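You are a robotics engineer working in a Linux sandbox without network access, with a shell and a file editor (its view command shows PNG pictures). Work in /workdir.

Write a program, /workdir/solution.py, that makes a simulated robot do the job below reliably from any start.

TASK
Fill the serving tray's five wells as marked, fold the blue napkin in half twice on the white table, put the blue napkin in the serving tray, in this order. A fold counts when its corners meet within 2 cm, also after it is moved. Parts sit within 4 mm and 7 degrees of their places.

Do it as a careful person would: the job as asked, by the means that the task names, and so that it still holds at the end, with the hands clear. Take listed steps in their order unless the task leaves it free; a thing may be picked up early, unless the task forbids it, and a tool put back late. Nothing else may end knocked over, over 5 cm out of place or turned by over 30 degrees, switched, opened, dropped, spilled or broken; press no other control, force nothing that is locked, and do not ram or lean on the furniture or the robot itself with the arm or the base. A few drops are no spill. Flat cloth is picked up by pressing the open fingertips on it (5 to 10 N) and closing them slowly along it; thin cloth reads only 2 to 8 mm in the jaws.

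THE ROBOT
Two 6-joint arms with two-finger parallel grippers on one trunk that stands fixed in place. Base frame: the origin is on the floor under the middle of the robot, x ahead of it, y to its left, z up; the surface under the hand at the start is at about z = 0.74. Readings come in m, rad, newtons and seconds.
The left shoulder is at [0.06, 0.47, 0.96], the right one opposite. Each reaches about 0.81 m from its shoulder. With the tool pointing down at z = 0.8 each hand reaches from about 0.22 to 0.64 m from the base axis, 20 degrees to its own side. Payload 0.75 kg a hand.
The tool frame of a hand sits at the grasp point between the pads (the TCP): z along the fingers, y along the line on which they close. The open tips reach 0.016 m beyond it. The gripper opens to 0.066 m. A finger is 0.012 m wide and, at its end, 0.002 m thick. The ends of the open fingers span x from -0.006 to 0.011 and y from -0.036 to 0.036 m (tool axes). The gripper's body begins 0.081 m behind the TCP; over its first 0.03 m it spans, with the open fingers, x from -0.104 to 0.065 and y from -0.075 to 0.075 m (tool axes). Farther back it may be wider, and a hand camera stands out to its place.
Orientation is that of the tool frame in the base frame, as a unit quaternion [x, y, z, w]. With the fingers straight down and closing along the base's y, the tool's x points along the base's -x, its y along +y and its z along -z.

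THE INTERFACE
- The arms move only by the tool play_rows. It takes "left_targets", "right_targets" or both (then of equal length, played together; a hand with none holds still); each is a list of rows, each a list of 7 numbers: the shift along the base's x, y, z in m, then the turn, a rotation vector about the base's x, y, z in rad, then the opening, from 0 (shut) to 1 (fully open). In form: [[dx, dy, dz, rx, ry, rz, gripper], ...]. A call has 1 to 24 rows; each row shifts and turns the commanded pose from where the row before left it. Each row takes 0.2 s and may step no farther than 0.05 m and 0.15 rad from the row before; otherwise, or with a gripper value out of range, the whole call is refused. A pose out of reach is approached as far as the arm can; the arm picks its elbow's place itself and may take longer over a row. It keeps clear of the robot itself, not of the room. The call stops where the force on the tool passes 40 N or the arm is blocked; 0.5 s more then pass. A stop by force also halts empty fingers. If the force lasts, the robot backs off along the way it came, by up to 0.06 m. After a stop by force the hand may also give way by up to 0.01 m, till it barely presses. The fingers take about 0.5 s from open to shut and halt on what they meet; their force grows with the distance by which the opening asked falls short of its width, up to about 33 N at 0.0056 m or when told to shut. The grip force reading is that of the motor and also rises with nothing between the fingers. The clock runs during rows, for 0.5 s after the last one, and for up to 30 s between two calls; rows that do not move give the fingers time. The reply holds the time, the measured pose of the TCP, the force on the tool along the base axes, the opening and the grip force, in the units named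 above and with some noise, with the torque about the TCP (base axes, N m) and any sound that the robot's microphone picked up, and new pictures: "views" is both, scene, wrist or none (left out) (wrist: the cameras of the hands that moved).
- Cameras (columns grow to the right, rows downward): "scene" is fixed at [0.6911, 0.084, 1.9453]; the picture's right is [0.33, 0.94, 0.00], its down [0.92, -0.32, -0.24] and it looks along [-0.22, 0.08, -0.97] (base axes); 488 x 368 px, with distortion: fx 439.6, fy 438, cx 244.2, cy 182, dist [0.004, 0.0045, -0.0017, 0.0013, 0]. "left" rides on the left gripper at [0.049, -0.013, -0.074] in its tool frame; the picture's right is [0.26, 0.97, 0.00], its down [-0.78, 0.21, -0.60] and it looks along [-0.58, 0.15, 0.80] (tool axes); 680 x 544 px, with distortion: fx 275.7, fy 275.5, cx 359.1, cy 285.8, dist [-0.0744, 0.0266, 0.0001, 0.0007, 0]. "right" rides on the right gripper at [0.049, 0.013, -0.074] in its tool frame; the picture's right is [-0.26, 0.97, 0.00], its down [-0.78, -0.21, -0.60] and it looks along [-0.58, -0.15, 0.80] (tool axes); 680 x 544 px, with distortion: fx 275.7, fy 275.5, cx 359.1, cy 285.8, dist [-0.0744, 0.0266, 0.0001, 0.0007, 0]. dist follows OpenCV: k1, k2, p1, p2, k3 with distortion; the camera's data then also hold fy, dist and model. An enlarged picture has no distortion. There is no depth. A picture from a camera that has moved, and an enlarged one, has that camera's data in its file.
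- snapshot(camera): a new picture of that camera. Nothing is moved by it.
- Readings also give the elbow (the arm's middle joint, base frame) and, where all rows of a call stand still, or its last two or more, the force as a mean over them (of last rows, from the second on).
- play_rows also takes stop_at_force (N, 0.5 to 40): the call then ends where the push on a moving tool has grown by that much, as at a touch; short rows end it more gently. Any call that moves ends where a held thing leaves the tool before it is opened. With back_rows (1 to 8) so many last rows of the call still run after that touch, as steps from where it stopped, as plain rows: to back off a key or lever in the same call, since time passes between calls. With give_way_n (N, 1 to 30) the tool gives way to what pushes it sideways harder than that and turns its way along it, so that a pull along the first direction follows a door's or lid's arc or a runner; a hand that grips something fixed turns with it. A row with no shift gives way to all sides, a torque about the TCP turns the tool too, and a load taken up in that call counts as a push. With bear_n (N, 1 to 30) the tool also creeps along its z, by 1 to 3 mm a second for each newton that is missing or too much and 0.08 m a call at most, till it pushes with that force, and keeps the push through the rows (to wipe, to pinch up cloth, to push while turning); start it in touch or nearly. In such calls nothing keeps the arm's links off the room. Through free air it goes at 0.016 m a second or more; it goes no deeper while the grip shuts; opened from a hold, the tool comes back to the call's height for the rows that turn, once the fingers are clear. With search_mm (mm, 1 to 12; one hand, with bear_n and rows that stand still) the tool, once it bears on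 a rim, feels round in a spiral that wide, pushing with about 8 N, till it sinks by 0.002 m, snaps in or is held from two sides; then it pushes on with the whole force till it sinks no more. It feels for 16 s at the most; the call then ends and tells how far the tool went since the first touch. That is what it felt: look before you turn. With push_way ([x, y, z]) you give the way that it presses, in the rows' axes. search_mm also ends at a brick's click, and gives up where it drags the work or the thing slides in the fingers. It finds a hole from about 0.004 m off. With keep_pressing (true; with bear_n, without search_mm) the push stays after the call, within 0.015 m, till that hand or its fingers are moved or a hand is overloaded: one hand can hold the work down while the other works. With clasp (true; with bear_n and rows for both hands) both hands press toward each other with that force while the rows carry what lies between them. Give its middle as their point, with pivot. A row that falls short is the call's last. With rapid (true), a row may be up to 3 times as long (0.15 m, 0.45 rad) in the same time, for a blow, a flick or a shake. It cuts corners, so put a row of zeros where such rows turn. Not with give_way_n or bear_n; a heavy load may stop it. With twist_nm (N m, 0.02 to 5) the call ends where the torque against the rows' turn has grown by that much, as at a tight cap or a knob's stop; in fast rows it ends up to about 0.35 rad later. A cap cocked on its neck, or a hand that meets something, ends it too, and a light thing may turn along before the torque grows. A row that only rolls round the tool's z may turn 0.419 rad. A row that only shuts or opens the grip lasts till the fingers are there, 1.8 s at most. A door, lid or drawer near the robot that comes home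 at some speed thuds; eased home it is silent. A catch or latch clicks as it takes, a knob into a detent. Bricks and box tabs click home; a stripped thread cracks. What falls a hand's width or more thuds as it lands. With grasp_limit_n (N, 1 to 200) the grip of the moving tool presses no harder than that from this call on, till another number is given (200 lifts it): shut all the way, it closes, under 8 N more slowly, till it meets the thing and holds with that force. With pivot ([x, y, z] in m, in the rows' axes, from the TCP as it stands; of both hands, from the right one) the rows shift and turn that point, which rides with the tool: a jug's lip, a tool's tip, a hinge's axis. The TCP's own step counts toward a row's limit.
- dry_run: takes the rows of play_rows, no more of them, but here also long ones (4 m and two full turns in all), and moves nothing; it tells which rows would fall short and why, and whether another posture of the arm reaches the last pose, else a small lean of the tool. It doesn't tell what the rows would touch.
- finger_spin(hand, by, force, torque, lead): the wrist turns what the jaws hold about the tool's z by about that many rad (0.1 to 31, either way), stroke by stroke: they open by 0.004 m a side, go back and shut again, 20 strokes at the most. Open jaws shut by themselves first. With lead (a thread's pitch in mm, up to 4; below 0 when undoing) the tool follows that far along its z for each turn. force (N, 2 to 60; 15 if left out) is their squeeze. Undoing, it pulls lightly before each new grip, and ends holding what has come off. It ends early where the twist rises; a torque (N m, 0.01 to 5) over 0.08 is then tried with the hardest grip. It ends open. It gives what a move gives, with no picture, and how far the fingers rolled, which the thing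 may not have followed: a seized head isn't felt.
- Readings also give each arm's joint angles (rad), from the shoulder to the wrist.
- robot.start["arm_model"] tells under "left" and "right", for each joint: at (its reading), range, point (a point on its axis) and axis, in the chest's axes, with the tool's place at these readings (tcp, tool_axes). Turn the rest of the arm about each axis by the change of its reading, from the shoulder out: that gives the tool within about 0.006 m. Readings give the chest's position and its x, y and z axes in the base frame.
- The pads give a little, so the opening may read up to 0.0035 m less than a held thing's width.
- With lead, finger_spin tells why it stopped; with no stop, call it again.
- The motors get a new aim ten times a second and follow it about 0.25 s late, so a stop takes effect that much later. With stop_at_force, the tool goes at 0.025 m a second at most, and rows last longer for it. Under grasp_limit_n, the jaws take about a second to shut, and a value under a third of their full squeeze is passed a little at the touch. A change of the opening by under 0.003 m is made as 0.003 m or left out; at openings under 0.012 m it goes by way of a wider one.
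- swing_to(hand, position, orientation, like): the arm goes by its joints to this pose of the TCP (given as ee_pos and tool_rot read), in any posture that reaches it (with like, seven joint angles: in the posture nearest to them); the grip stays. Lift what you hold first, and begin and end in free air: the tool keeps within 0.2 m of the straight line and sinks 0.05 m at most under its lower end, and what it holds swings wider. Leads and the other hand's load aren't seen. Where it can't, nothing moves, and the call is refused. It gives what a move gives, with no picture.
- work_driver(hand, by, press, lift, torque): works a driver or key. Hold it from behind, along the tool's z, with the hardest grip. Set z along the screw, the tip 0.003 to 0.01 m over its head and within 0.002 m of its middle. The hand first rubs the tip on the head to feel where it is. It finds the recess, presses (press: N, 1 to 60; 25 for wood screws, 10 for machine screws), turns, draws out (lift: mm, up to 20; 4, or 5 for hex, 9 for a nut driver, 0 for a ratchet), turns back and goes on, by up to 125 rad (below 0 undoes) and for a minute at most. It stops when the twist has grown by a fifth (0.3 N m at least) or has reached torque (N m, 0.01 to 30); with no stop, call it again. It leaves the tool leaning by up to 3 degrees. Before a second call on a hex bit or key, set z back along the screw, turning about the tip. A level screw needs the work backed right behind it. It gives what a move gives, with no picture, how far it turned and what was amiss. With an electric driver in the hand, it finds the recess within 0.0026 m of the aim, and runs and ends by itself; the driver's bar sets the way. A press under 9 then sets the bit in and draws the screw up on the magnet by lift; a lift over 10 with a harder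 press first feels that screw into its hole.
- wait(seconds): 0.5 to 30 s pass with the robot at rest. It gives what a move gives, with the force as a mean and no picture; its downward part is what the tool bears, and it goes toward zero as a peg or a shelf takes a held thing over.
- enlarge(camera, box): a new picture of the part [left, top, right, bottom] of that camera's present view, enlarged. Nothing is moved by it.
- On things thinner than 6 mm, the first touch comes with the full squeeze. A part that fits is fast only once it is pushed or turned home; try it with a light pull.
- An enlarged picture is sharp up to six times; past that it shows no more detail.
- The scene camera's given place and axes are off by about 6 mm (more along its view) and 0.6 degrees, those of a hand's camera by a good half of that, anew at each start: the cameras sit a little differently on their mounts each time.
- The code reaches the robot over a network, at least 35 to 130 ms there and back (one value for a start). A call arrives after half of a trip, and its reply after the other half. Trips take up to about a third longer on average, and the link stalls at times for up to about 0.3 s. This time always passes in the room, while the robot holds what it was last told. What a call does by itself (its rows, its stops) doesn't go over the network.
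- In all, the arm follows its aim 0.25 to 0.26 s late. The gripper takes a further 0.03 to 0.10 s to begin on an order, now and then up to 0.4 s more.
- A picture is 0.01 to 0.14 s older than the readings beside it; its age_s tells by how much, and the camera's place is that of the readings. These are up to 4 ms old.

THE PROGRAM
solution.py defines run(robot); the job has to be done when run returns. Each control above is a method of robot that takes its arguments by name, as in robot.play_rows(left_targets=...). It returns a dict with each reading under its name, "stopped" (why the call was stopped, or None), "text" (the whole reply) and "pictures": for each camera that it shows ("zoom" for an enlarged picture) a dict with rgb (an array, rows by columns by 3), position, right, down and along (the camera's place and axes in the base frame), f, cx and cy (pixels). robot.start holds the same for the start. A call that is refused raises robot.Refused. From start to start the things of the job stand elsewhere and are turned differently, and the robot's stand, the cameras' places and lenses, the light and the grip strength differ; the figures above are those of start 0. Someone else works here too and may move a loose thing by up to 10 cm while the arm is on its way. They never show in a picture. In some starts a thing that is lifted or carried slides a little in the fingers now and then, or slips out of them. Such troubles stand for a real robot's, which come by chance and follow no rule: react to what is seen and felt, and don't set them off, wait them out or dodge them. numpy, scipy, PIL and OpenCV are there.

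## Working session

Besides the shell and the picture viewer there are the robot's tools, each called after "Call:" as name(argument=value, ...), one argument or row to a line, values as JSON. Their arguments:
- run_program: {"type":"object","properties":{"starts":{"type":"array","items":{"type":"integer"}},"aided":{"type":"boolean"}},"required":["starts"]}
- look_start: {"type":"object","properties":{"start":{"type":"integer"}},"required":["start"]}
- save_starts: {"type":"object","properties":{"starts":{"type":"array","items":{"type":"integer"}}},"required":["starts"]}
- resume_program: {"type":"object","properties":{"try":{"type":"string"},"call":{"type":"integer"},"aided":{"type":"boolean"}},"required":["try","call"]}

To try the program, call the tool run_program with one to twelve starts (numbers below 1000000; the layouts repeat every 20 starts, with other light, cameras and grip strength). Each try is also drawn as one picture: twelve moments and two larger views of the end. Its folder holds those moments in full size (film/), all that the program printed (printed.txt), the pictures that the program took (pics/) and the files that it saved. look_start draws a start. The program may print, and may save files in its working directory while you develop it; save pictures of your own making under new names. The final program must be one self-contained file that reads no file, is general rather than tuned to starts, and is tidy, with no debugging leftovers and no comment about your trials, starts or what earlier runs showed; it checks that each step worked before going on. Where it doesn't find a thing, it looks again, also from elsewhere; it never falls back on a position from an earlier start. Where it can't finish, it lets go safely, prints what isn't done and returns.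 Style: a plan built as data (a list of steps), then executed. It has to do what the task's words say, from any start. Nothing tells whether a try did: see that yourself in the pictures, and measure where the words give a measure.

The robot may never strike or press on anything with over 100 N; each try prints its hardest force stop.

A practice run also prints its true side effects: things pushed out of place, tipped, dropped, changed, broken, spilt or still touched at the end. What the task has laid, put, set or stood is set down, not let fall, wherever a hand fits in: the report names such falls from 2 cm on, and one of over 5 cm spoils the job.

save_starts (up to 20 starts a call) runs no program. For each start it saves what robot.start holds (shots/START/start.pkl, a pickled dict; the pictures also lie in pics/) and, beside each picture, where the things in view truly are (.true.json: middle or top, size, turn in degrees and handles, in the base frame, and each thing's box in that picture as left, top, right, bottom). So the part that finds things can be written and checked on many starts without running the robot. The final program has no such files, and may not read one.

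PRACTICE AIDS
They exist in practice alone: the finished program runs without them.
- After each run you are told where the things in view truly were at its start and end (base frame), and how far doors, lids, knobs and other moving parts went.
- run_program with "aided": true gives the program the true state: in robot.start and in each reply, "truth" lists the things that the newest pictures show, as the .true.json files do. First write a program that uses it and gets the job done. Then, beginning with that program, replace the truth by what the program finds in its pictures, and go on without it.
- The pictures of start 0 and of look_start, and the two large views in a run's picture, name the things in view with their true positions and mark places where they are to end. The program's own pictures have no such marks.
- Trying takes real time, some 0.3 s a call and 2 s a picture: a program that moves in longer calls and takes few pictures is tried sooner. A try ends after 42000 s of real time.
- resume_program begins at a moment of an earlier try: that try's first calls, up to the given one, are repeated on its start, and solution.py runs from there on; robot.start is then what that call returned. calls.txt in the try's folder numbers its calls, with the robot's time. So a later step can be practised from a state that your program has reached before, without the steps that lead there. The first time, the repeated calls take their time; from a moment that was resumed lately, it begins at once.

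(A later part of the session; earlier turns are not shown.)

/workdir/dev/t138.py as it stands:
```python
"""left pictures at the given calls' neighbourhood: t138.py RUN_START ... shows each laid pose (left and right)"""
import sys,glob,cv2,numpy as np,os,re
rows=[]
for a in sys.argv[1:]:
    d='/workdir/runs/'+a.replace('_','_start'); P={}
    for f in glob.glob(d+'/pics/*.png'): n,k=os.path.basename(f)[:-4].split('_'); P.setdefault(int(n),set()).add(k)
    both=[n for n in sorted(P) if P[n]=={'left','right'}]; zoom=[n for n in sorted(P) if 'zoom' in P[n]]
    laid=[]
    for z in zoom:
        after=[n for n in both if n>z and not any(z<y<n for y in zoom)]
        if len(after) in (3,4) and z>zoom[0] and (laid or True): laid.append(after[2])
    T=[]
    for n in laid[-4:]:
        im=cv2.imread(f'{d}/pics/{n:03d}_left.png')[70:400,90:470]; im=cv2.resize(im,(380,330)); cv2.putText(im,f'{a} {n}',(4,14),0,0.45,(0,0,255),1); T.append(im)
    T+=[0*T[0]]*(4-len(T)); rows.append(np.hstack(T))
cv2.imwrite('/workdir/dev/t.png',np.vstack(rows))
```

Call:
run_program(
  starts=[552,553,567,562,557,556,549,564,554,301,560,563],
  aided=true,
)

```text
start 552: the program ran to its end; ended at 123 s after 63 calls; force stops 0; side effects: none; picture: runs/129_start552/film.png
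truly, at the start (base frame, m): serving tray middle [0.477, 0.351, 0.756], turned -92.0 degrees; juice glass middle [0.464, 0.266, 0.786], turned -92.0 degrees; green dip pot middle [0.37, 0.315, 0.769], turned -92.0 degrees; yellow butter pot middle [0.374, 0.415, 0.767], turned -92.0 degrees; white salt shaker middle [0.47, 0.446, 0.773], turned -92.0 degrees; black pepper shaker middle [0.467, 0.361, 0.773], turned -92.0 degrees; blue napkin middle [0.453, -0.127, 0.74], its own corners [[0.232, 0.016, 0.741], [0.311, -0.338, 0.741], [0.664, -0.266, 0.741], [0.585, 0.088, 0.741]], 100% lying open; white table top [0.52, 0.08, 0.74], turned -90.0 degrees; serving tray top [0.435, 0.353, 0.746], turned -92.0 degrees
truly, at the end (base frame, m): serving tray middle [0.477, 0.351, 0.756], turned -92.0 degrees; juice glass middle [0.464, 0.266, 0.786], turned -92.0 degrees; green dip pot middle [0.37, 0.315, 0.769], turned -92.0 degrees; yellow butter pot middle [0.374, 0.415, 0.767], turned -92.0 degrees; white salt shaker middle [0.47, 0.446, 0.773], turned -92.0 degrees; black pepper shaker middle [0.467, 0.361, 0.773], turned -92.0 degrees; blue napkin middle [0.453, -0.009, 0.744], its own corners [[0.559, -0.073, 0.743], [0.557, -0.071, 0.741], [0.557, -0.076, 0.741], [0.551, -0.075, 0.742]], 27% lying open; white table top [0.52, 0.08, 0.74], turned -90.0 degrees; serving tray top [0.435, 0.353, 0.746], turned -92.0 degrees; yellow screw cap middle [0.28, -0.543, 0.757], turned 0.0 degrees; red screw cap middle [0.28, -0.478, 0.757], turned 0.0 degrees; blue screw cap middle [0.28, -0.608, 0.757], turned 0.0 degrees; white dripper middle [0.355, -0.503, 0.76], turned 0.0 degrees; white dripper middle [0.355, -0.551, 0.76], turned 0.0 degrees; white dripper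 middle [0.355, -0.599, 0.76], turned 0.0 degrees; dripper stand middle [0.355, -0.575, 0.748], turned -90.0 degrees

start 553: the program ran to its end; ended at 136 s after 63 calls; force stops 0; side effects: none; picture: runs/129_start553/film.png
truly, at the start (base frame, m): serving tray middle [0.611, 0.399, 0.756], turned 2.0 degrees; juice glass middle [0.696, 0.392, 0.786], turned 2.0 degrees; green dip pot middle [0.655, 0.296, 0.769], turned 2.0 degrees; yellow butter pot middle [0.555, 0.292, 0.767], turned 2.0 degrees; white salt shaker middle [0.516, 0.385, 0.773], turned 2.0 degrees; black pepper shaker middle [0.601, 0.388, 0.773], turned 2.0 degrees; blue napkin middle [0.434, -0.015, 0.74], its own corners [[0.254, 0.178, 0.741], [0.245, -0.185, 0.741], [0.605, -0.201, 0.741], [0.614, 0.162, 0.741]], 100% lying open; white table top [0.52, 0.18, 0.74], turned -90.0 degrees; serving tray top [0.612, 0.357, 0.746], turned 2.0 degrees; red screw cap middle [0.28, -0.378, 0.757], turned 0.0 degrees; white dripper middle [0.355, -0.403, 0.76], turned 0.0 degrees
truly, at the end (base frame, m): serving tray middle [0.611, 0.399, 0.756], turned 2.0 degrees; juice glass middle [0.696, 0.392, 0.786], turned 2.0 degrees; green dip pot middle [0.655, 0.296, 0.769], turned 2.0 degrees; yellow butter pot middle [0.555, 0.292, 0.767], turned 2.0 degrees; white salt shaker middle [0.516, 0.385, 0.773], turned 2.0 degrees; black pepper shaker middle [0.601, 0.388, 0.773], turned 2.0 degrees; blue napkin middle [0.462, 0.003, 0.744], its own corners [[0.56, -0.073, 0.741], [0.554, -0.074, 0.741], [0.554, -0.078, 0.741], [0.548, -0.076, 0.743]], 27% lying open; white table top [0.52, 0.18, 0.74], turned -90.0 degrees; serving tray top [0.612, 0.357, 0.746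], turned 2.0 degrees; blue screw cap middle [0.28, -0.508, 0.757], turned 0.0 degrees; yellow screw cap middle [0.28, -0.443, 0.757], turned 0.0 degrees; green screw cap middle [0.28, -0.573, 0.757], turned 0.0 degrees; white dripper middle [0.355, -0.499, 0.76], turned 0.0 degrees; white dripper middle [0.355, -0.547, 0.76], turned 0.0 degrees; white dripper middle [0.355, -0.451, 0.76], turned 0.0 degrees; red screw cap middle [0.28, -0.378, 0.757], turned 0.0 degrees

start 567: the program ran to its end; ended at 125 s after 63 calls; force stops 0; side effects: none; picture: runs/129_start567/film.png
truly, at the start (base frame, m): serving tray middle [0.461, 0.385, 0.756], turned 177.0 degrees; juice glass middle [0.377, 0.399, 0.786], turned 177.0 degrees; green dip pot middle [0.427, 0.492, 0.769], turned 177.0 degrees; yellow butter pot middle [0.526, 0.487, 0.767], turned 177.0 degrees; white salt shaker middle [0.557, 0.39, 0.773], turned 177.0 degrees; black pepper shaker middle [0.472, 0.394, 0.773], turned 177.0 degrees; blue napkin middle [0.481, -0.078, 0.74], its own corners [[0.306, 0.119, 0.741], [0.288, -0.244, 0.741], [0.647, -0.268, 0.741], [0.665, 0.094, 0.741]], 100% lying open; white table top [0.57, 0.13, 0.74], turned -90.0 degrees; serving tray top [0.463, 0.426, 0.746], turned 177.0 degrees
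truly, at the end (base frame, m): serving tray middle [0.461, 0.385, 0.756], turned 177.0 degrees; juice glass middle [0.377, 0.399, 0.786], turned 177.0 degrees; green dip pot middle [0.427, 0.492, 0.769], turned 177.0 degrees; yellow butter pot middle [0.526, 0.487, 0.767], turned 177.0 degrees; white salt shaker middle [0.557, 0.39, 0.773], turned 177.0 degrees; black pepper shaker middle [0.472, 0.394, 0.773], turned 177.0 degrees; blue napkin middle [0.468, 0.001, 0.744], its own corners [[0.567, -0.074, 0.742], [0.561, -0.074, 0.741], [0.561, -0.078, 0.741], [0.557, -0.077, 0.743]], 27% lying open; white table top [0.57, 0.13, 0.74], turned -90.0 degrees; serving tray top [0.463, 0.426, 0.746], turned 177.0 degrees; yellow screw cap middle [0.33, -0.493, 0.757], turned 0.0 degrees; blue screw cap middle [0.33, -0.558, 0.757], turned 0.0 degrees; red screw cap middle [0.33, -0.428, 0.757], turned 0.0 degrees; green screw cap middle [0.33, -0.623, 0.757], turned 0.0 degrees; white dripper middle [0.405, -0.501, 0.76], turned 0.0 degrees; white dripper middle [0.405, -0.453, 0.76], turned 0.0 degrees; white dripper middle [0.405, -0.549, 0.76], turned 0.0 degrees

start 562: the program ran to its end; ended at 121 s after 63 calls; force stops 0; side effects: none; picture: runs/129_start562/film.png
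truly, at the start (base frame, m): serving tray middle [0.565, 0.343, 0.756], turned -88.0 degrees; juice glass middle [0.557, 0.258, 0.786], turned -88.0 degrees; green dip pot middle [0.461, 0.3, 0.769], turned -88.0 degrees; yellow butter pot middle [0.458, 0.4, 0.767], turned -88.0 degrees; white salt shaker middle [0.552, 0.438, 0.773], turned -88.0 degrees; black pepper shaker middle [0.554, 0.353, 0.773], turned -88.0 degrees; blue napkin middle [0.442, -0.074, 0.74], its own corners [[0.27, 0.125, 0.741], [0.247, -0.237, 0.741], [0.606, -0.266, 0.741], [0.628, 0.096, 0.741]], 100% lying open; white table top [0.52, 0.13, 0.74], turned -90.0 degrees; serving tray top [0.523, 0.342, 0.746], turned -88.0 degrees
truly, at the end (base frame, m): serving tray middle [0.565, 0.343, 0.756], turned -88.0 degrees; juice glass middle [0.557, 0.258, 0.786], turned -88.0 degrees; green dip pot middle [0.461, 0.3, 0.769], turned -88.0 degrees; yellow butter pot middle [0.458, 0.4, 0.767], turned -88.0 degrees; white salt shaker middle [0.552, 0.438, 0.773], turned -88.0 degrees; black pepper shaker middle [0.554, 0.353, 0.773], turned -88.0 degrees; blue napkin middle [0.463, 0.0, 0.744], its own corners [[0.569, -0.068, 0.741], [0.562, -0.07, 0.741], [0.562, -0.073, 0.741], [0.555, -0.072, 0.742]], 27% lying open; white table top [0.52, 0.13, 0.74], turned -90.0 degrees; serving tray top [0.523, 0.342, 0.746], turned -88.0 degrees; yellow screw cap middle [0.28, -0.493, 0.757], turned 0.0 degrees; blue screw cap middle [0.28, -0.558, 0.757], turned 0.0 degrees; red screw cap middle [0.28, -0.428, 0.757], turned 0.0 degrees; white dripper middle [0.355, -0.501, 0.76], turned 0.0 degrees; white dripper middle [0.355, -0.549, 0.76], turned 0.0 degrees; green screw cap middle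 [0.28, -0.623, 0.757], turned 0.0 degrees; white dripper middle [0.355, -0.453, 0.76], turned 0.0 degrees

start 557: the program ran to its end; ended at 160 s after 83 calls; force stops 0; side effects: none; picture: runs/129_start557/film.png
truly, at the start (base frame, m): serving tray middle [0.561, 0.351, 0.756], turned 78.0 degrees; juice glass middle [0.588, 0.432, 0.786], turned 78.0 degrees; green dip pot middle [0.672, 0.369, 0.769], turned 78.0 degrees; yellow butter pot middle [0.652, 0.271, 0.767], turned 78.0 degrees; white salt shaker middle [0.552, 0.256, 0.773], turned 78.0 degrees; black pepper shaker middle [0.569, 0.339, 0.773], turned 78.0 degrees; blue napkin middle [0.495, -0.02, 0.74], its own corners [[0.311, 0.169, 0.741], [0.309, -0.194, 0.741], [0.67, -0.203, 0.741], [0.672, 0.161, 0.741]], 100% lying open; white table top [0.57, 0.13, 0.74], turned -90.0 degrees; serving tray top [0.602, 0.343, 0.746], turned 78.0 degrees
truly, at the end (base frame, m): serving tray middle [0.561, 0.351, 0.756], turned 78.0 degrees; juice glass middle [0.588, 0.432, 0.786], turned 78.0 degrees; green dip pot middle [0.672, 0.369, 0.769], turned 78.0 degrees; yellow butter pot middle [0.652, 0.271, 0.767], turned 78.0 degrees; white salt shaker middle [0.552, 0.256, 0.773], turned 78.0 degrees; black pepper shaker middle [0.569, 0.339, 0.773], turned 78.0 degrees; blue napkin middle [0.435, -0.014, 0.744], its own corners [[0.549, -0.079, 0.741], [0.541, -0.055, 0.741], [0.541, -0.059, 0.741], [0.538, -0.084, 0.741]], 27% lying open; white table top [0.57, 0.13, 0.74], turned -90.0 degrees; serving tray top [0.602, 0.343, 0.746], turned 78.0 degrees; yellow screw cap middle [0.33, -0.493, 0.757], turned 0.0 degrees; blue screw cap middle [0.33, -0.558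, 0.757], turned 0.0 degrees; red screw cap middle [0.33, -0.428, 0.757], turned 0.0 degrees; green screw cap middle [0.33, -0.623, 0.757], turned 0.0 degrees; white dripper middle [0.405, -0.501, 0.76], turned 0.0 degrees; white dripper middle [0.405, -0.549, 0.76], turned 0.0 degrees; dripper stand middle [0.405, -0.525, 0.748], turned -90.0 degrees

start 556: the program ran to its end; ended at 128 s after 63 calls; force stops 0; side effects: none; picture: runs/129_start556/film.png
truly, at the start (base frame, m): serving tray middle [0.528, 0.376, 0.756], turned -81.0 degrees; juice glass middle [0.53, 0.291, 0.786], turned -81.0 degrees; green dip pot middle [0.43, 0.321, 0.769], turned -81.0 degrees; yellow butter pot middle [0.415, 0.42, 0.767], turned -81.0 degrees; white salt shaker middle [0.504, 0.469, 0.773], turned -81.0 degrees; black pepper shaker middle [0.516, 0.385, 0.773], turned -81.0 degrees; blue napkin middle [0.451, -0.076, 0.74], its own corners [[0.287, 0.13, 0.741], [0.25, -0.231, 0.741], [0.607, -0.275, 0.741], [0.644, 0.086, 0.741]], 100% lying open; white table top [0.52, 0.13, 0.74], turned -90.0 degrees; serving tray top [0.487, 0.37, 0.746], turned -81.0 degrees
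truly, at the end (base frame, m): serving tray middle [0.528, 0.376, 0.756], turned -81.0 degrees; juice glass middle [0.53, 0.291, 0.786], turned -81.0 degrees; green dip pot middle [0.43, 0.321, 0.769], turned -81.0 degrees; yellow butter pot middle [0.415, 0.42, 0.767], turned -81.0 degrees; white salt shaker middle [0.504, 0.469, 0.773], turned -81.0 degrees; black pepper shaker middle [0.516, 0.385, 0.773], turned -81.0 degrees; blue napkin middle [0.468, 0.002, 0.744], its own corners [[0.567, -0.07, 0.742], [0.565, -0.069, 0.741], [0.565, -0.073, 0.742], [0.556, -0.072, 0.743]], 27% lying open; white table top [0.52, 0.13, 0.74], turned -90.0 degrees; serving tray top [0.487, 0.37, 0.746], turned -81.0 degrees; yellow screw cap middle [0.28, -0.493, 0.757], turned 0.0 degrees; blue screw cap middle [0.28, -0.558, 0.757], turned 0.0 degrees; red screw cap middle [0.28, -0.428, 0.757], turned 0.0 degrees; green screw cap middle [0.28, -0.623, 0.757], turned 0.0 degrees; white dripper middle [0.355, -0.501, 0.76], turned 0.0 degrees; white dripper middle [0.355, -0.549, 0.76], turned 0.0 degrees; white dripper middle [0.355, -0.453, 0.76], turned 0.0 degrees

start 549: the program ran to its end; ended at 127 s after 63 calls; force stops 0; side effects: none; picture: runs/129_start549/film.png
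truly, at the start (base frame, m): serving tray middle [0.446, 0.347, 0.756], turned -91.0 degrees; juice glass middle [0.434, 0.262, 0.786], turned -91.0 degrees; green dip pot middle [0.34, 0.309, 0.769], turned -91.0 degrees; yellow butter pot middle [0.342, 0.409, 0.767], turned -91.0 degrees; white salt shaker middle [0.438, 0.442, 0.773], turned -91.0 degrees; black pepper shaker middle [0.436, 0.357, 0.773], turned -91.0 degrees; blue napkin middle [0.462, -0.107, 0.74], its own corners [[0.293, 0.095, 0.741], [0.264, -0.267, 0.741], [0.623, -0.302, 0.741], [0.651, 0.06, 0.741]], 100% lying open; white table top [0.52, 0.08, 0.74], turned -90.0 degrees; serving tray top [0.405, 0.348, 0.746], turned -91.0 degrees
truly, at the end (base frame, m): serving tray middle [0.446, 0.347, 0.756], turned -91.0 degrees; juice glass middle [0.434, 0.262, 0.786], turned -91.0 degrees; green dip pot middle [0.34, 0.309, 0.769], turned -91.0 degrees; yellow butter pot middle [0.342, 0.409, 0.767], turned -91.0 degrees; white salt shaker middle [0.438, 0.442, 0.773], turned -91.0 degrees; black pepper shaker middle [0.436, 0.357, 0.773], turned -91.0 degrees; blue napkin middle [0.457, -0.005, 0.744], its own corners [[0.567, -0.064, 0.742], [0.565, -0.06, 0.741], [0.565, -0.064, 0.741], [0.558, -0.067, 0.742]], 27% lying open; white table top [0.52, 0.08, 0.74], turned -90.0 degrees; serving tray top [0.405, 0.348, 0.746], turned -91.0 degrees; red screw cap middle [0.28, -0.478, 0.757], turned 0.0 degrees; yellow screw cap middle [0.28, -0.543, 0.757], turned 0.0 degrees; blue screw cap middle [0.28, -0.608, 0.757], turned 0.0 degrees; white dripper middle [0.355, -0.503, 0.76], turned 0.0 degrees; white dripper middle [0.355, -0.551, 0.76], turned 0.0 degrees; white dripper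 middle [0.355, -0.599, 0.76], turned 0.0 degrees; dripper stand middle [0.355, -0.575, 0.748], turned -90.0 degrees

start 564: the program ran to its end; ended at 146 s after 74 calls; force stops 0; side effects: none; picture: runs/129_start564/film.png
truly, at the start (base frame, m): serving tray middle [0.465, 0.354, 0.756], turned -94.0 degrees; juice glass middle [0.45, 0.27, 0.786], turned -94.0 degrees; green dip pot middle [0.358, 0.321, 0.769], turned -94.0 degrees; yellow butter pot middle [0.364, 0.421, 0.767], turned -94.0 degrees; white salt shaker middle [0.461, 0.45, 0.773], turned -94.0 degrees; black pepper shaker middle [0.456, 0.365, 0.773], turned -94.0 degrees; blue napkin middle [0.477, -0.009, 0.74], its own corners [[0.269, 0.152, 0.741], [0.318, -0.206, 0.741], [0.675, -0.165, 0.741], [0.626, 0.194, 0.741]], 100% lying open; white table top [0.57, 0.13, 0.74], turned -90.0 degrees; serving tray top [0.424, 0.357, 0.746], turned -94.0 degrees; red screw cap middle [0.33, -0.428, 0.757], turned 0.0 degrees
truly, at the end (base frame, m): serving tray middle [0.465, 0.354, 0.756], turned -94.0 degrees; juice glass middle [0.45, 0.27, 0.786], turned -94.0 degrees; green dip pot middle [0.358, 0.321, 0.769], turned -94.0 degrees; yellow butter pot middle [0.364, 0.421, 0.767], turned -94.0 degrees; white salt shaker middle [0.461, 0.45, 0.773], turned -94.0 degrees; black pepper shaker middle [0.456, 0.365, 0.773], turned -94.0 degrees; blue napkin middle [0.466, 0.003, 0.744], its own corners [[0.57, -0.067, 0.741], [0.564, -0.065, 0.741], [0.563, -0.069, 0.741], [0.56, -0.07, 0.742]], 27% lying open; white table top [0.57, 0.13, 0.74], turned -90.0 degrees; serving tray top [0.424, 0.357, 0.746], turned -94.0 degrees; yellow screw cap middle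 [0.33, -0.493, 0.757], turned 0.0 degrees; blue screw cap middle [0.33, -0.558, 0.757], turned 0.0 degrees; red screw cap middle [0.33, -0.428, 0.757], turned 0.0 degrees; green screw cap middle [0.33, -0.623, 0.757], turned 0.0 degrees; white dripper middle [0.405, -0.501, 0.76], turned 0.0 degrees; white dripper middle [0.405, -0.549, 0.76], turned 0.0 degrees; dripper stand middle [0.405, -0.525, 0.748], turned -90.0 degrees

start 554: the program ran to its end; ended at 135 s after 69 calls; force stops 0; side effects: none; picture: runs/129_start554/film.png
truly, at the start (base frame, m): serving tray middle [0.528, 0.38, 0.756], turned -174.0 degrees; juice glass middle [0.442, 0.38, 0.786], turned -174.0 degrees; green dip pot middle [0.476, 0.48, 0.769], turned -174.0 degrees; yellow butter pot middle [0.576, 0.491, 0.767], turned -174.0 degrees; white salt shaker middle [0.621, 0.4, 0.773], turned -174.0 degrees; black pepper shaker middle [0.537, 0.391, 0.773], turned -174.0 degrees; blue napkin middle [0.434, -0.046, 0.74], its own corners [[0.232, 0.123, 0.741], [0.268, -0.239, 0.741], [0.627, -0.209, 0.741], [0.59, 0.152, 0.741]], 100% lying open; white table top [0.52, 0.13, 0.74], turned -90.0 degrees; serving tray top [0.523, 0.421, 0.746], turned -174.0 degrees
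truly, at the end (base frame, m): serving tray middle [0.528, 0.38, 0.756], turned -174.0 degrees; juice glass middle [0.442, 0.38, 0.786], turned -174.0 degrees; green dip pot middle [0.476, 0.48, 0.769], turned -174.0 degrees; yellow butter pot middle [0.576, 0.491, 0.767], turned -174.0 degrees; white salt shaker middle [0.621, 0.4, 0.773], turned -174.0 degrees; black pepper shaker middle [0.537, 0.391, 0.773], turned -174.0 degrees; blue napkin middle [0.448, -0.015, 0.744], its own corners [[0.55, -0.09, 0.742], [0.544, -0.084, 0.741], [0.543, -0.087, 0.741], [0.54, -0.094, 0.742]], 26% lying open; white table top [0.52, 0.13, 0.74], turned -90.0 degrees; serving tray top [0.523, 0.421, 0.746], turned -174.0 degrees; yellow screw cap middle [0.28, -0.493, 0.757], turned 0.0 degrees; blue screw cap middle [0.28, -0.558, 0.757], turned 0.0 degrees; red screw cap middle [0.28, -0.428, 0.757], turned 0.0 degrees; white dripper middle [0.355, -0.501, 0.76], turned 0.0 degrees; green screw cap middle [0.28, -0.623, 0.757], turned 0.0 degrees; white dripper middle [0.355, -0.549, 0.76], turned 0.0 degrees; white dripper middle [0.355, -0.453, 0.76], turned 0.0 degrees

start 301: the program ran to its end; ended at 141 s after 69 calls; force stops 0; side effects: none; picture: runs/129_start301/film.png
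truly, at the start (base frame, m): serving tray middle [0.503, 0.396, 0.756], turned -98.0 degrees; juice glass middle [0.481, 0.313, 0.786], turned -98.0 degrees; green dip pot middle [0.393, 0.371, 0.769], turned -98.0 degrees; yellow butter pot middle [0.407, 0.47, 0.767], turned -98.0 degrees; white salt shaker middle [0.506, 0.492, 0.773], turned -98.0 degrees; black pepper shaker middle [0.494, 0.407, 0.773], turned -98.0 degrees; blue napkin middle [0.485, -0.081, 0.74], its own corners [[0.329, 0.131, 0.741], [0.28, -0.227, 0.741], [0.633, -0.286, 0.741], [0.685, 0.074, 0.741]], 100% lying open; white table top [0.52, 0.13, 0.74], turned -90.0 degrees; serving tray top [0.462, 0.402, 0.746], turned -98.0 degrees
truly, at the end (base frame, m): serving tray middle [0.503, 0.396, 0.756], turned -98.0 degrees; juice glass middle [0.481, 0.313, 0.786], turned -98.0 degrees; green dip pot middle [0.393, 0.371, 0.769], turned -98.0 degrees; yellow butter pot middle [0.407, 0.47, 0.767], turned -98.0 degrees; white salt shaker middle [0.506, 0.492, 0.773], turned -98.0 degrees; black pepper shaker middle [0.494, 0.407, 0.773], turned -98.0 degrees; blue napkin middle [0.455, -0.007, 0.744], its own corners [[0.559, -0.078, 0.743], [0.551, -0.075, 0.741], [0.552, -0.08, 0.741], [0.55, -0.079, 0.742]], 27% lying open; white table top [0.52, 0.13, 0.74], turned -90.0 degrees; serving tray top [0.462, 0.402, 0.746], turned -98.0 degrees; yellow screw cap middle [0.28, -0.493, 0.757], turned 0.0 degrees; blue screw cap middle [0.28, -0.558, 0.757], turned 0.0 degrees; red screw cap middle [0.28, -0.428, 0.757], turned 0.0 degrees; white dripper middle [0.355, -0.501, 0.76], turned 0.0 degrees; white dripper middle [0.355, -0.549, 0.76], turned 0.0 degrees; green screw cap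 middle [0.28, -0.623, 0.757], turned 0.0 degrees; white dripper middle [0.355, -0.453, 0.76], turned 0.0 degrees

start 560: the program ran to its end; ended at 160 s after 78 calls; force stops 0; side effects: none; picture: runs/129_start560/film.png
truly, at the start (base frame, m): serving tray middle [0.568, 0.34, 0.756], turned 86.0 degrees; juice glass middle [0.585, 0.424, 0.786], turned 86.0 degrees; green dip pot middle [0.676, 0.372, 0.769], turned 86.0 degrees; yellow butter pot middle [0.668, 0.272, 0.767], turned 86.0 degrees; white salt shaker middle [0.571, 0.245, 0.773], turned 86.0 degrees; black pepper shaker middle [0.578, 0.329, 0.773], turned 86.0 degrees; blue napkin middle [0.445, -0.02, 0.74], its own corners [[0.261, 0.169, 0.741], [0.259, -0.194, 0.741], [0.62, -0.203, 0.741], [0.622, 0.161, 0.741]], 100% lying open; white table top [0.52, 0.13, 0.74], turned -90.0 degrees; serving tray top [0.61, 0.337, 0.746], turned 86.0 degrees
truly, at the end (base frame, m): serving tray middle [0.568, 0.34, 0.756], turned 86.0 degrees; juice glass middle [0.585, 0.424, 0.786], turned 86.0 degrees; green dip pot middle [0.676, 0.372, 0.769], turned 86.0 degrees; yellow butter pot middle [0.668, 0.272, 0.767], turned 86.0 degrees; white salt shaker middle [0.571, 0.245, 0.773], turned 86.0 degrees; black pepper shaker middle [0.578, 0.329, 0.773], turned 86.0 degrees; blue napkin middle [0.457, -0.034, 0.744], its own corners [[0.568, -0.1, 0.745], [0.559, -0.085, 0.741], [0.559, -0.088, 0.741], [0.561, -0.101, 0.742]], 26% lying open; white table top [0.52, 0.13, 0.74], turned -90.0 degrees; serving tray top [0.61, 0.337, 0.746], turned 86.0 degrees; yellow screw cap middle [0.28, -0.493, 0.757], turned 0.0 degrees; blue screw cap middle [0.28, -0.558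, 0.757], turned 0.0 degrees; red screw cap middle [0.28, -0.428, 0.757], turned 0.0 degrees; white dripper middle [0.355, -0.501, 0.76], turned 0.0 degrees; white dripper middle [0.355, -0.549, 0.76], turned 0.0 degrees; white dripper middle [0.355, -0.453, 0.76], turned 0.0 degrees; green screw cap middle [0.28, -0.623, 0.757], turned 0.0 degrees

start 563: the program ran to its end; ended at 147 s after 69 calls; force stops 0; side effects: none; picture: runs/129_start563/film.png
truly, at the start (base frame, m): serving tray middle [0.558, 0.372, 0.756], turned -77.0 degrees; juice glass middle [0.567, 0.287, 0.786], turned -77.0 degrees; green dip pot middle [0.464, 0.31, 0.769], turned -77.0 degrees; yellow butter pot middle [0.442, 0.408, 0.767], turned -77.0 degrees; white salt shaker middle [0.527, 0.463, 0.773], turned -77.0 degrees; black pepper shaker middle [0.546, 0.38, 0.773], turned -77.0 degrees; blue napkin middle [0.495, -0.02, 0.74], its own corners [[0.311, 0.169, 0.741], [0.309, -0.194, 0.741], [0.67, -0.203, 0.741], [0.672, 0.161, 0.741]], 100% lying open; white table top [0.57, 0.13, 0.74], turned -90.0 degrees; serving tray top [0.517, 0.363, 0.746], turned -77.0 degrees
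truly, at the end (base frame, m): serving tray middle [0.558, 0.372, 0.756], turned -77.0 degrees; juice glass middle [0.567, 0.287, 0.786], turned -77.0 degrees; green dip pot middle [0.464, 0.31, 0.769], turned -77.0 degrees; yellow butter pot middle [0.442, 0.408, 0.767], turned -77.0 degrees; white salt shaker middle [0.527, 0.463, 0.773], turned -77.0 degrees; black pepper shaker middle [0.546, 0.38, 0.773], turned -77.0 degrees; blue napkin middle [0.474, -0.002, 0.744], its own corners [[0.576, -0.071, 0.742], [0.577, -0.066, 0.741], [0.577, -0.071, 0.741], [0.566, -0.073, 0.742]], 27% lying open; white table top [0.57, 0.13, 0.74], turned -90.0 degrees; serving tray top [0.517, 0.363, 0.746], turned -77.0 degrees; yellow screw cap middle [0.33, -0.493, 0.757], turned 0.0 degrees; blue screw cap middle [0.33, -0.558, 0.757], turned 0.0 degrees; red screw cap middle [0.33, -0.428, 0.757], turned 0.0 degrees; green screw cap middle [0.33, -0.623, 0.757], turned 0.0 degrees; white dripper middle [0.405, -0.501, 0.76], turned 0.0 degrees; white dripper middle [0.405, -0.453, 0.76], turned 0.0 degrees; white dripper middle [0.405, -0.549, 0.76], turned 0.0 degrees
```

```bash
cd /workdir; python3 dev/t133.py 129 | sort -k3,3 | sed 's/held.*tip/tip/'; for r in 557 560 564; do echo $r; grep -h "STRIPE\|AT laid\|AT drawn\|SPREAD\|TROUBLE\|yaw\|held\|closed right" runs/129_start$r/log.txt | sed 's/, /,/g' | cut -c1-130; done; python3 dev/t138.py 129_557 129_560
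```

```text
129 549 down=0.006 tip [-33,37,14] low [6,5] top [[31,22,23],[21,15,23]] table 10 [[2,-2],[-8,-4]] stripe 30.4
129 552 down=0.006 tip [-30,37,14] low [6,4] top [[29,21,25],[19,15,25]] table 8 [[2,0],[-6,-1]] stripe 31.9
129 554 down=0.006 tip [-31,35,16] low [5,4] top [[30,30,11],[23,11,22]] table 11 [[6,-5],[-4,-8]] stripe 15.9 30.9
129 557 down=0.006 tip [-33,37,15] low [3,2] top [[26,20,20],[11,8,24]] table 29 [[4,-23],[-8,-26]] stripe 15.9 16.4 15.4
129 560 down=0.006 tip [-30,37,17] low [2,0] top [[25,31,15],[19,16,19]] table 18 [[8,-14],[1,-15]] stripe 14.9 14.9 14.9
129 562 down=0.006 tip [-29,37,13] low [4,0] top [[34,23,20],[16,12,24]] table 15 [[7,3],[-7,0]] stripe 32.9
129 301 down=0.014 tip [-33,37,13] low [-1,2] top [[32,19,26],[21,13,24]] table 9 [[7,-1],[-2,-1]] stripe 31.9
129 553 down=0.014 tip [-32,38,12] low [0,0] top [[33,21,21],[21,13,23]] table 13 [[6,3],[-6,0]] stripe 31.9
129 556 down=0.014 tip [-34,37,12] low [2,2] top [[31,20,26],[19,15,24]] table 11 [[2,1],[-9,0]] stripe 31.4
129 563 down=0.014 tip [-34,37,13] low [4,2] top [[28,22,22],[18,12,24]] table 13 [[-1,-2],[-12,-3]] stripe 30.9
129 564 down=0.014 tip [-31,38,13] low [1,2] top [[30,21,23],[19,13,23]] table 11 [[7,-1],[-4,-3]] stripe 30.9
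129 567 down=0.014 tip [-31,38,15] low [2,1] top [[29,25,22],[20,16,22]] table 11 [[6,2],[-4,-1]] stripe 30.9
557
    closed right [1.3 1.  2.6] [ 0.3 -0.5 -0. ] WIDTH 2.7
SPREAD fold1 372 [[-6,370,1],[0,3,1],[0,-3,1],[-23,362,2]] at [521,-307] top 0.764 0.52
    held [33,27,-10]
    closed right [-1.5 14.4  4.1] [ 0.9 -0.8  1.2] WIDTH 3.0
AT drawn tip off [-25,215,187] corners from goal [[10,238,199],[0,5,1],[-1,0,1],[-7,232,204]] top 0.944 w 2.0
    yaw 8.293295505044254 0.6491548855810492
AT laid tip off [-34,37,15] corners from goal [[-8,58,35],[4,2,1],[3,-3,1],[-23,46,39]] top 0.779 w 2.0
STRIPE 15.9 0.39
AT drawn tip off [-30,227,184] corners from goal [[1,254,194],[1,4,1],[-1,-1,1],[-14,245,201]] top 0.941 w 2.0
    yaw 9.644982572133257 0.6491548855810492
AT laid tip off [-34,37,15] corners from goal [[-7,58,36],[3,6,1],[2,2,1],[-22,46,39]] top 0.779 w 2.0
STRIPE 16.4 0.4
AT drawn tip off [-29,226,184] corners from goal [[2,254,195],[0,3,1],[-1,-1,1],[-12,243,202]] top 0.942 w 2.0
    yaw 11.332286821632955 0.6491548855810492
AT laid tip off [-33,37,15] corners from goal [[-7,57,35],[4,4,1],[2,0,1],[-22,45,39]] top 0.779 w 2.0
STRIPE 15.4 0.39
SPREAD left off 29 [[4,-23,1],[0,2,1],[0,-2,1],[-8,-26,1]] at [538,-64] top 0.768 0.27
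560
    closed right [ 1.9 -1.6  1.9] [0.1 0.1 0.6] WIDTH 1.9
SPREAD fold1 370 [[4,368,1],[1,1,1],[-1,-1,1],[-9,364,2]] at [530,-307] top 0.759 0.52
    held [30,28,-11]
    closed right [-1.7 14.9  3.2] [ 1.4 -0.8  1.2] WIDTH 1.9
AT drawn tip off [-35,223,188] corners from goal [[2,246,200],[1,3,1],[0,-1,1],[-10,240,202]] top 0.945 w 1.9
    yaw 7.9613668860622715 1.6487063042899086
AT laid tip off [-29,37,17] corners from goal [[-5,67,32],[3,3,1],[2,-1,1],[-9,51,37]] top 0.777 w 1.9
STRIPE 14.9 0.29
AT drawn tip off [-38,235,183] corners from goal [[-6,264,195],[1,3,1],[0,-1,1],[-16,257,196]] top 0.939 w 1.9
    yaw 6.5285933873921 1.6487063042899086
AT laid tip off [-29,36,17] corners from goal [[-5,67,32],[2,3,1],[2,0,1],[-9,51,37]] top 0.777 w 1.9
STRIPE 14.9 0.23
AT drawn tip off [-37,233,182] corners from goal [[-5,262,195],[1,4,1],[-1,0,1],[-16,255,195]] top 0.938 w 1.9
    yaw 5.274262374620888 1.6487063042899086
AT laid tip off [-30,37,17] corners from goal [[-5,68,32],[3,2,1],[2,-2,1],[-11,53,36]] top 0.778 w 1.9
STRIPE 14.9 0.29
SPREAD left off 18 [[8,-14,5],[0,2,1],[0,-2,1],[1,-15,2]] at [562,-85] top 0.761 0.26
564
    closed right [-1.1  3.   3.6] [ 0.1 -0.3  0.5] WIDTH 1.8
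SPREAD fold1 370 [[1,368,1],[1,3,1],[-1,-3,1],[-12,364,2]] at [532,-311] top 0.756 0.51
    held [31,28,-10]
    closed right [ 0.1 16.4  6.2] [ 1.9 -2.   1.2] WIDTH 2.4
AT drawn tip off [-54,228,187] corners from goal [[-17,252,200],[0,4,1],[-1,0,1],[-28,247,202]] top 0.943 w 1.9
    yaw 5.116803257169921 0.6275133328726451
AT laid tip off [-31,38,13] corners from goal [[-1,59,36],[1,4,1],[1,0,1],[-12,51,36]] top 0.776 w 1.9
STRIPE 30.9 0.47
SPREAD left off 11 [[7,-1,1],[1,2,1],[-1,-2,1],[-4,-3,2]] at [571,-75] top 0.766 0.27
```

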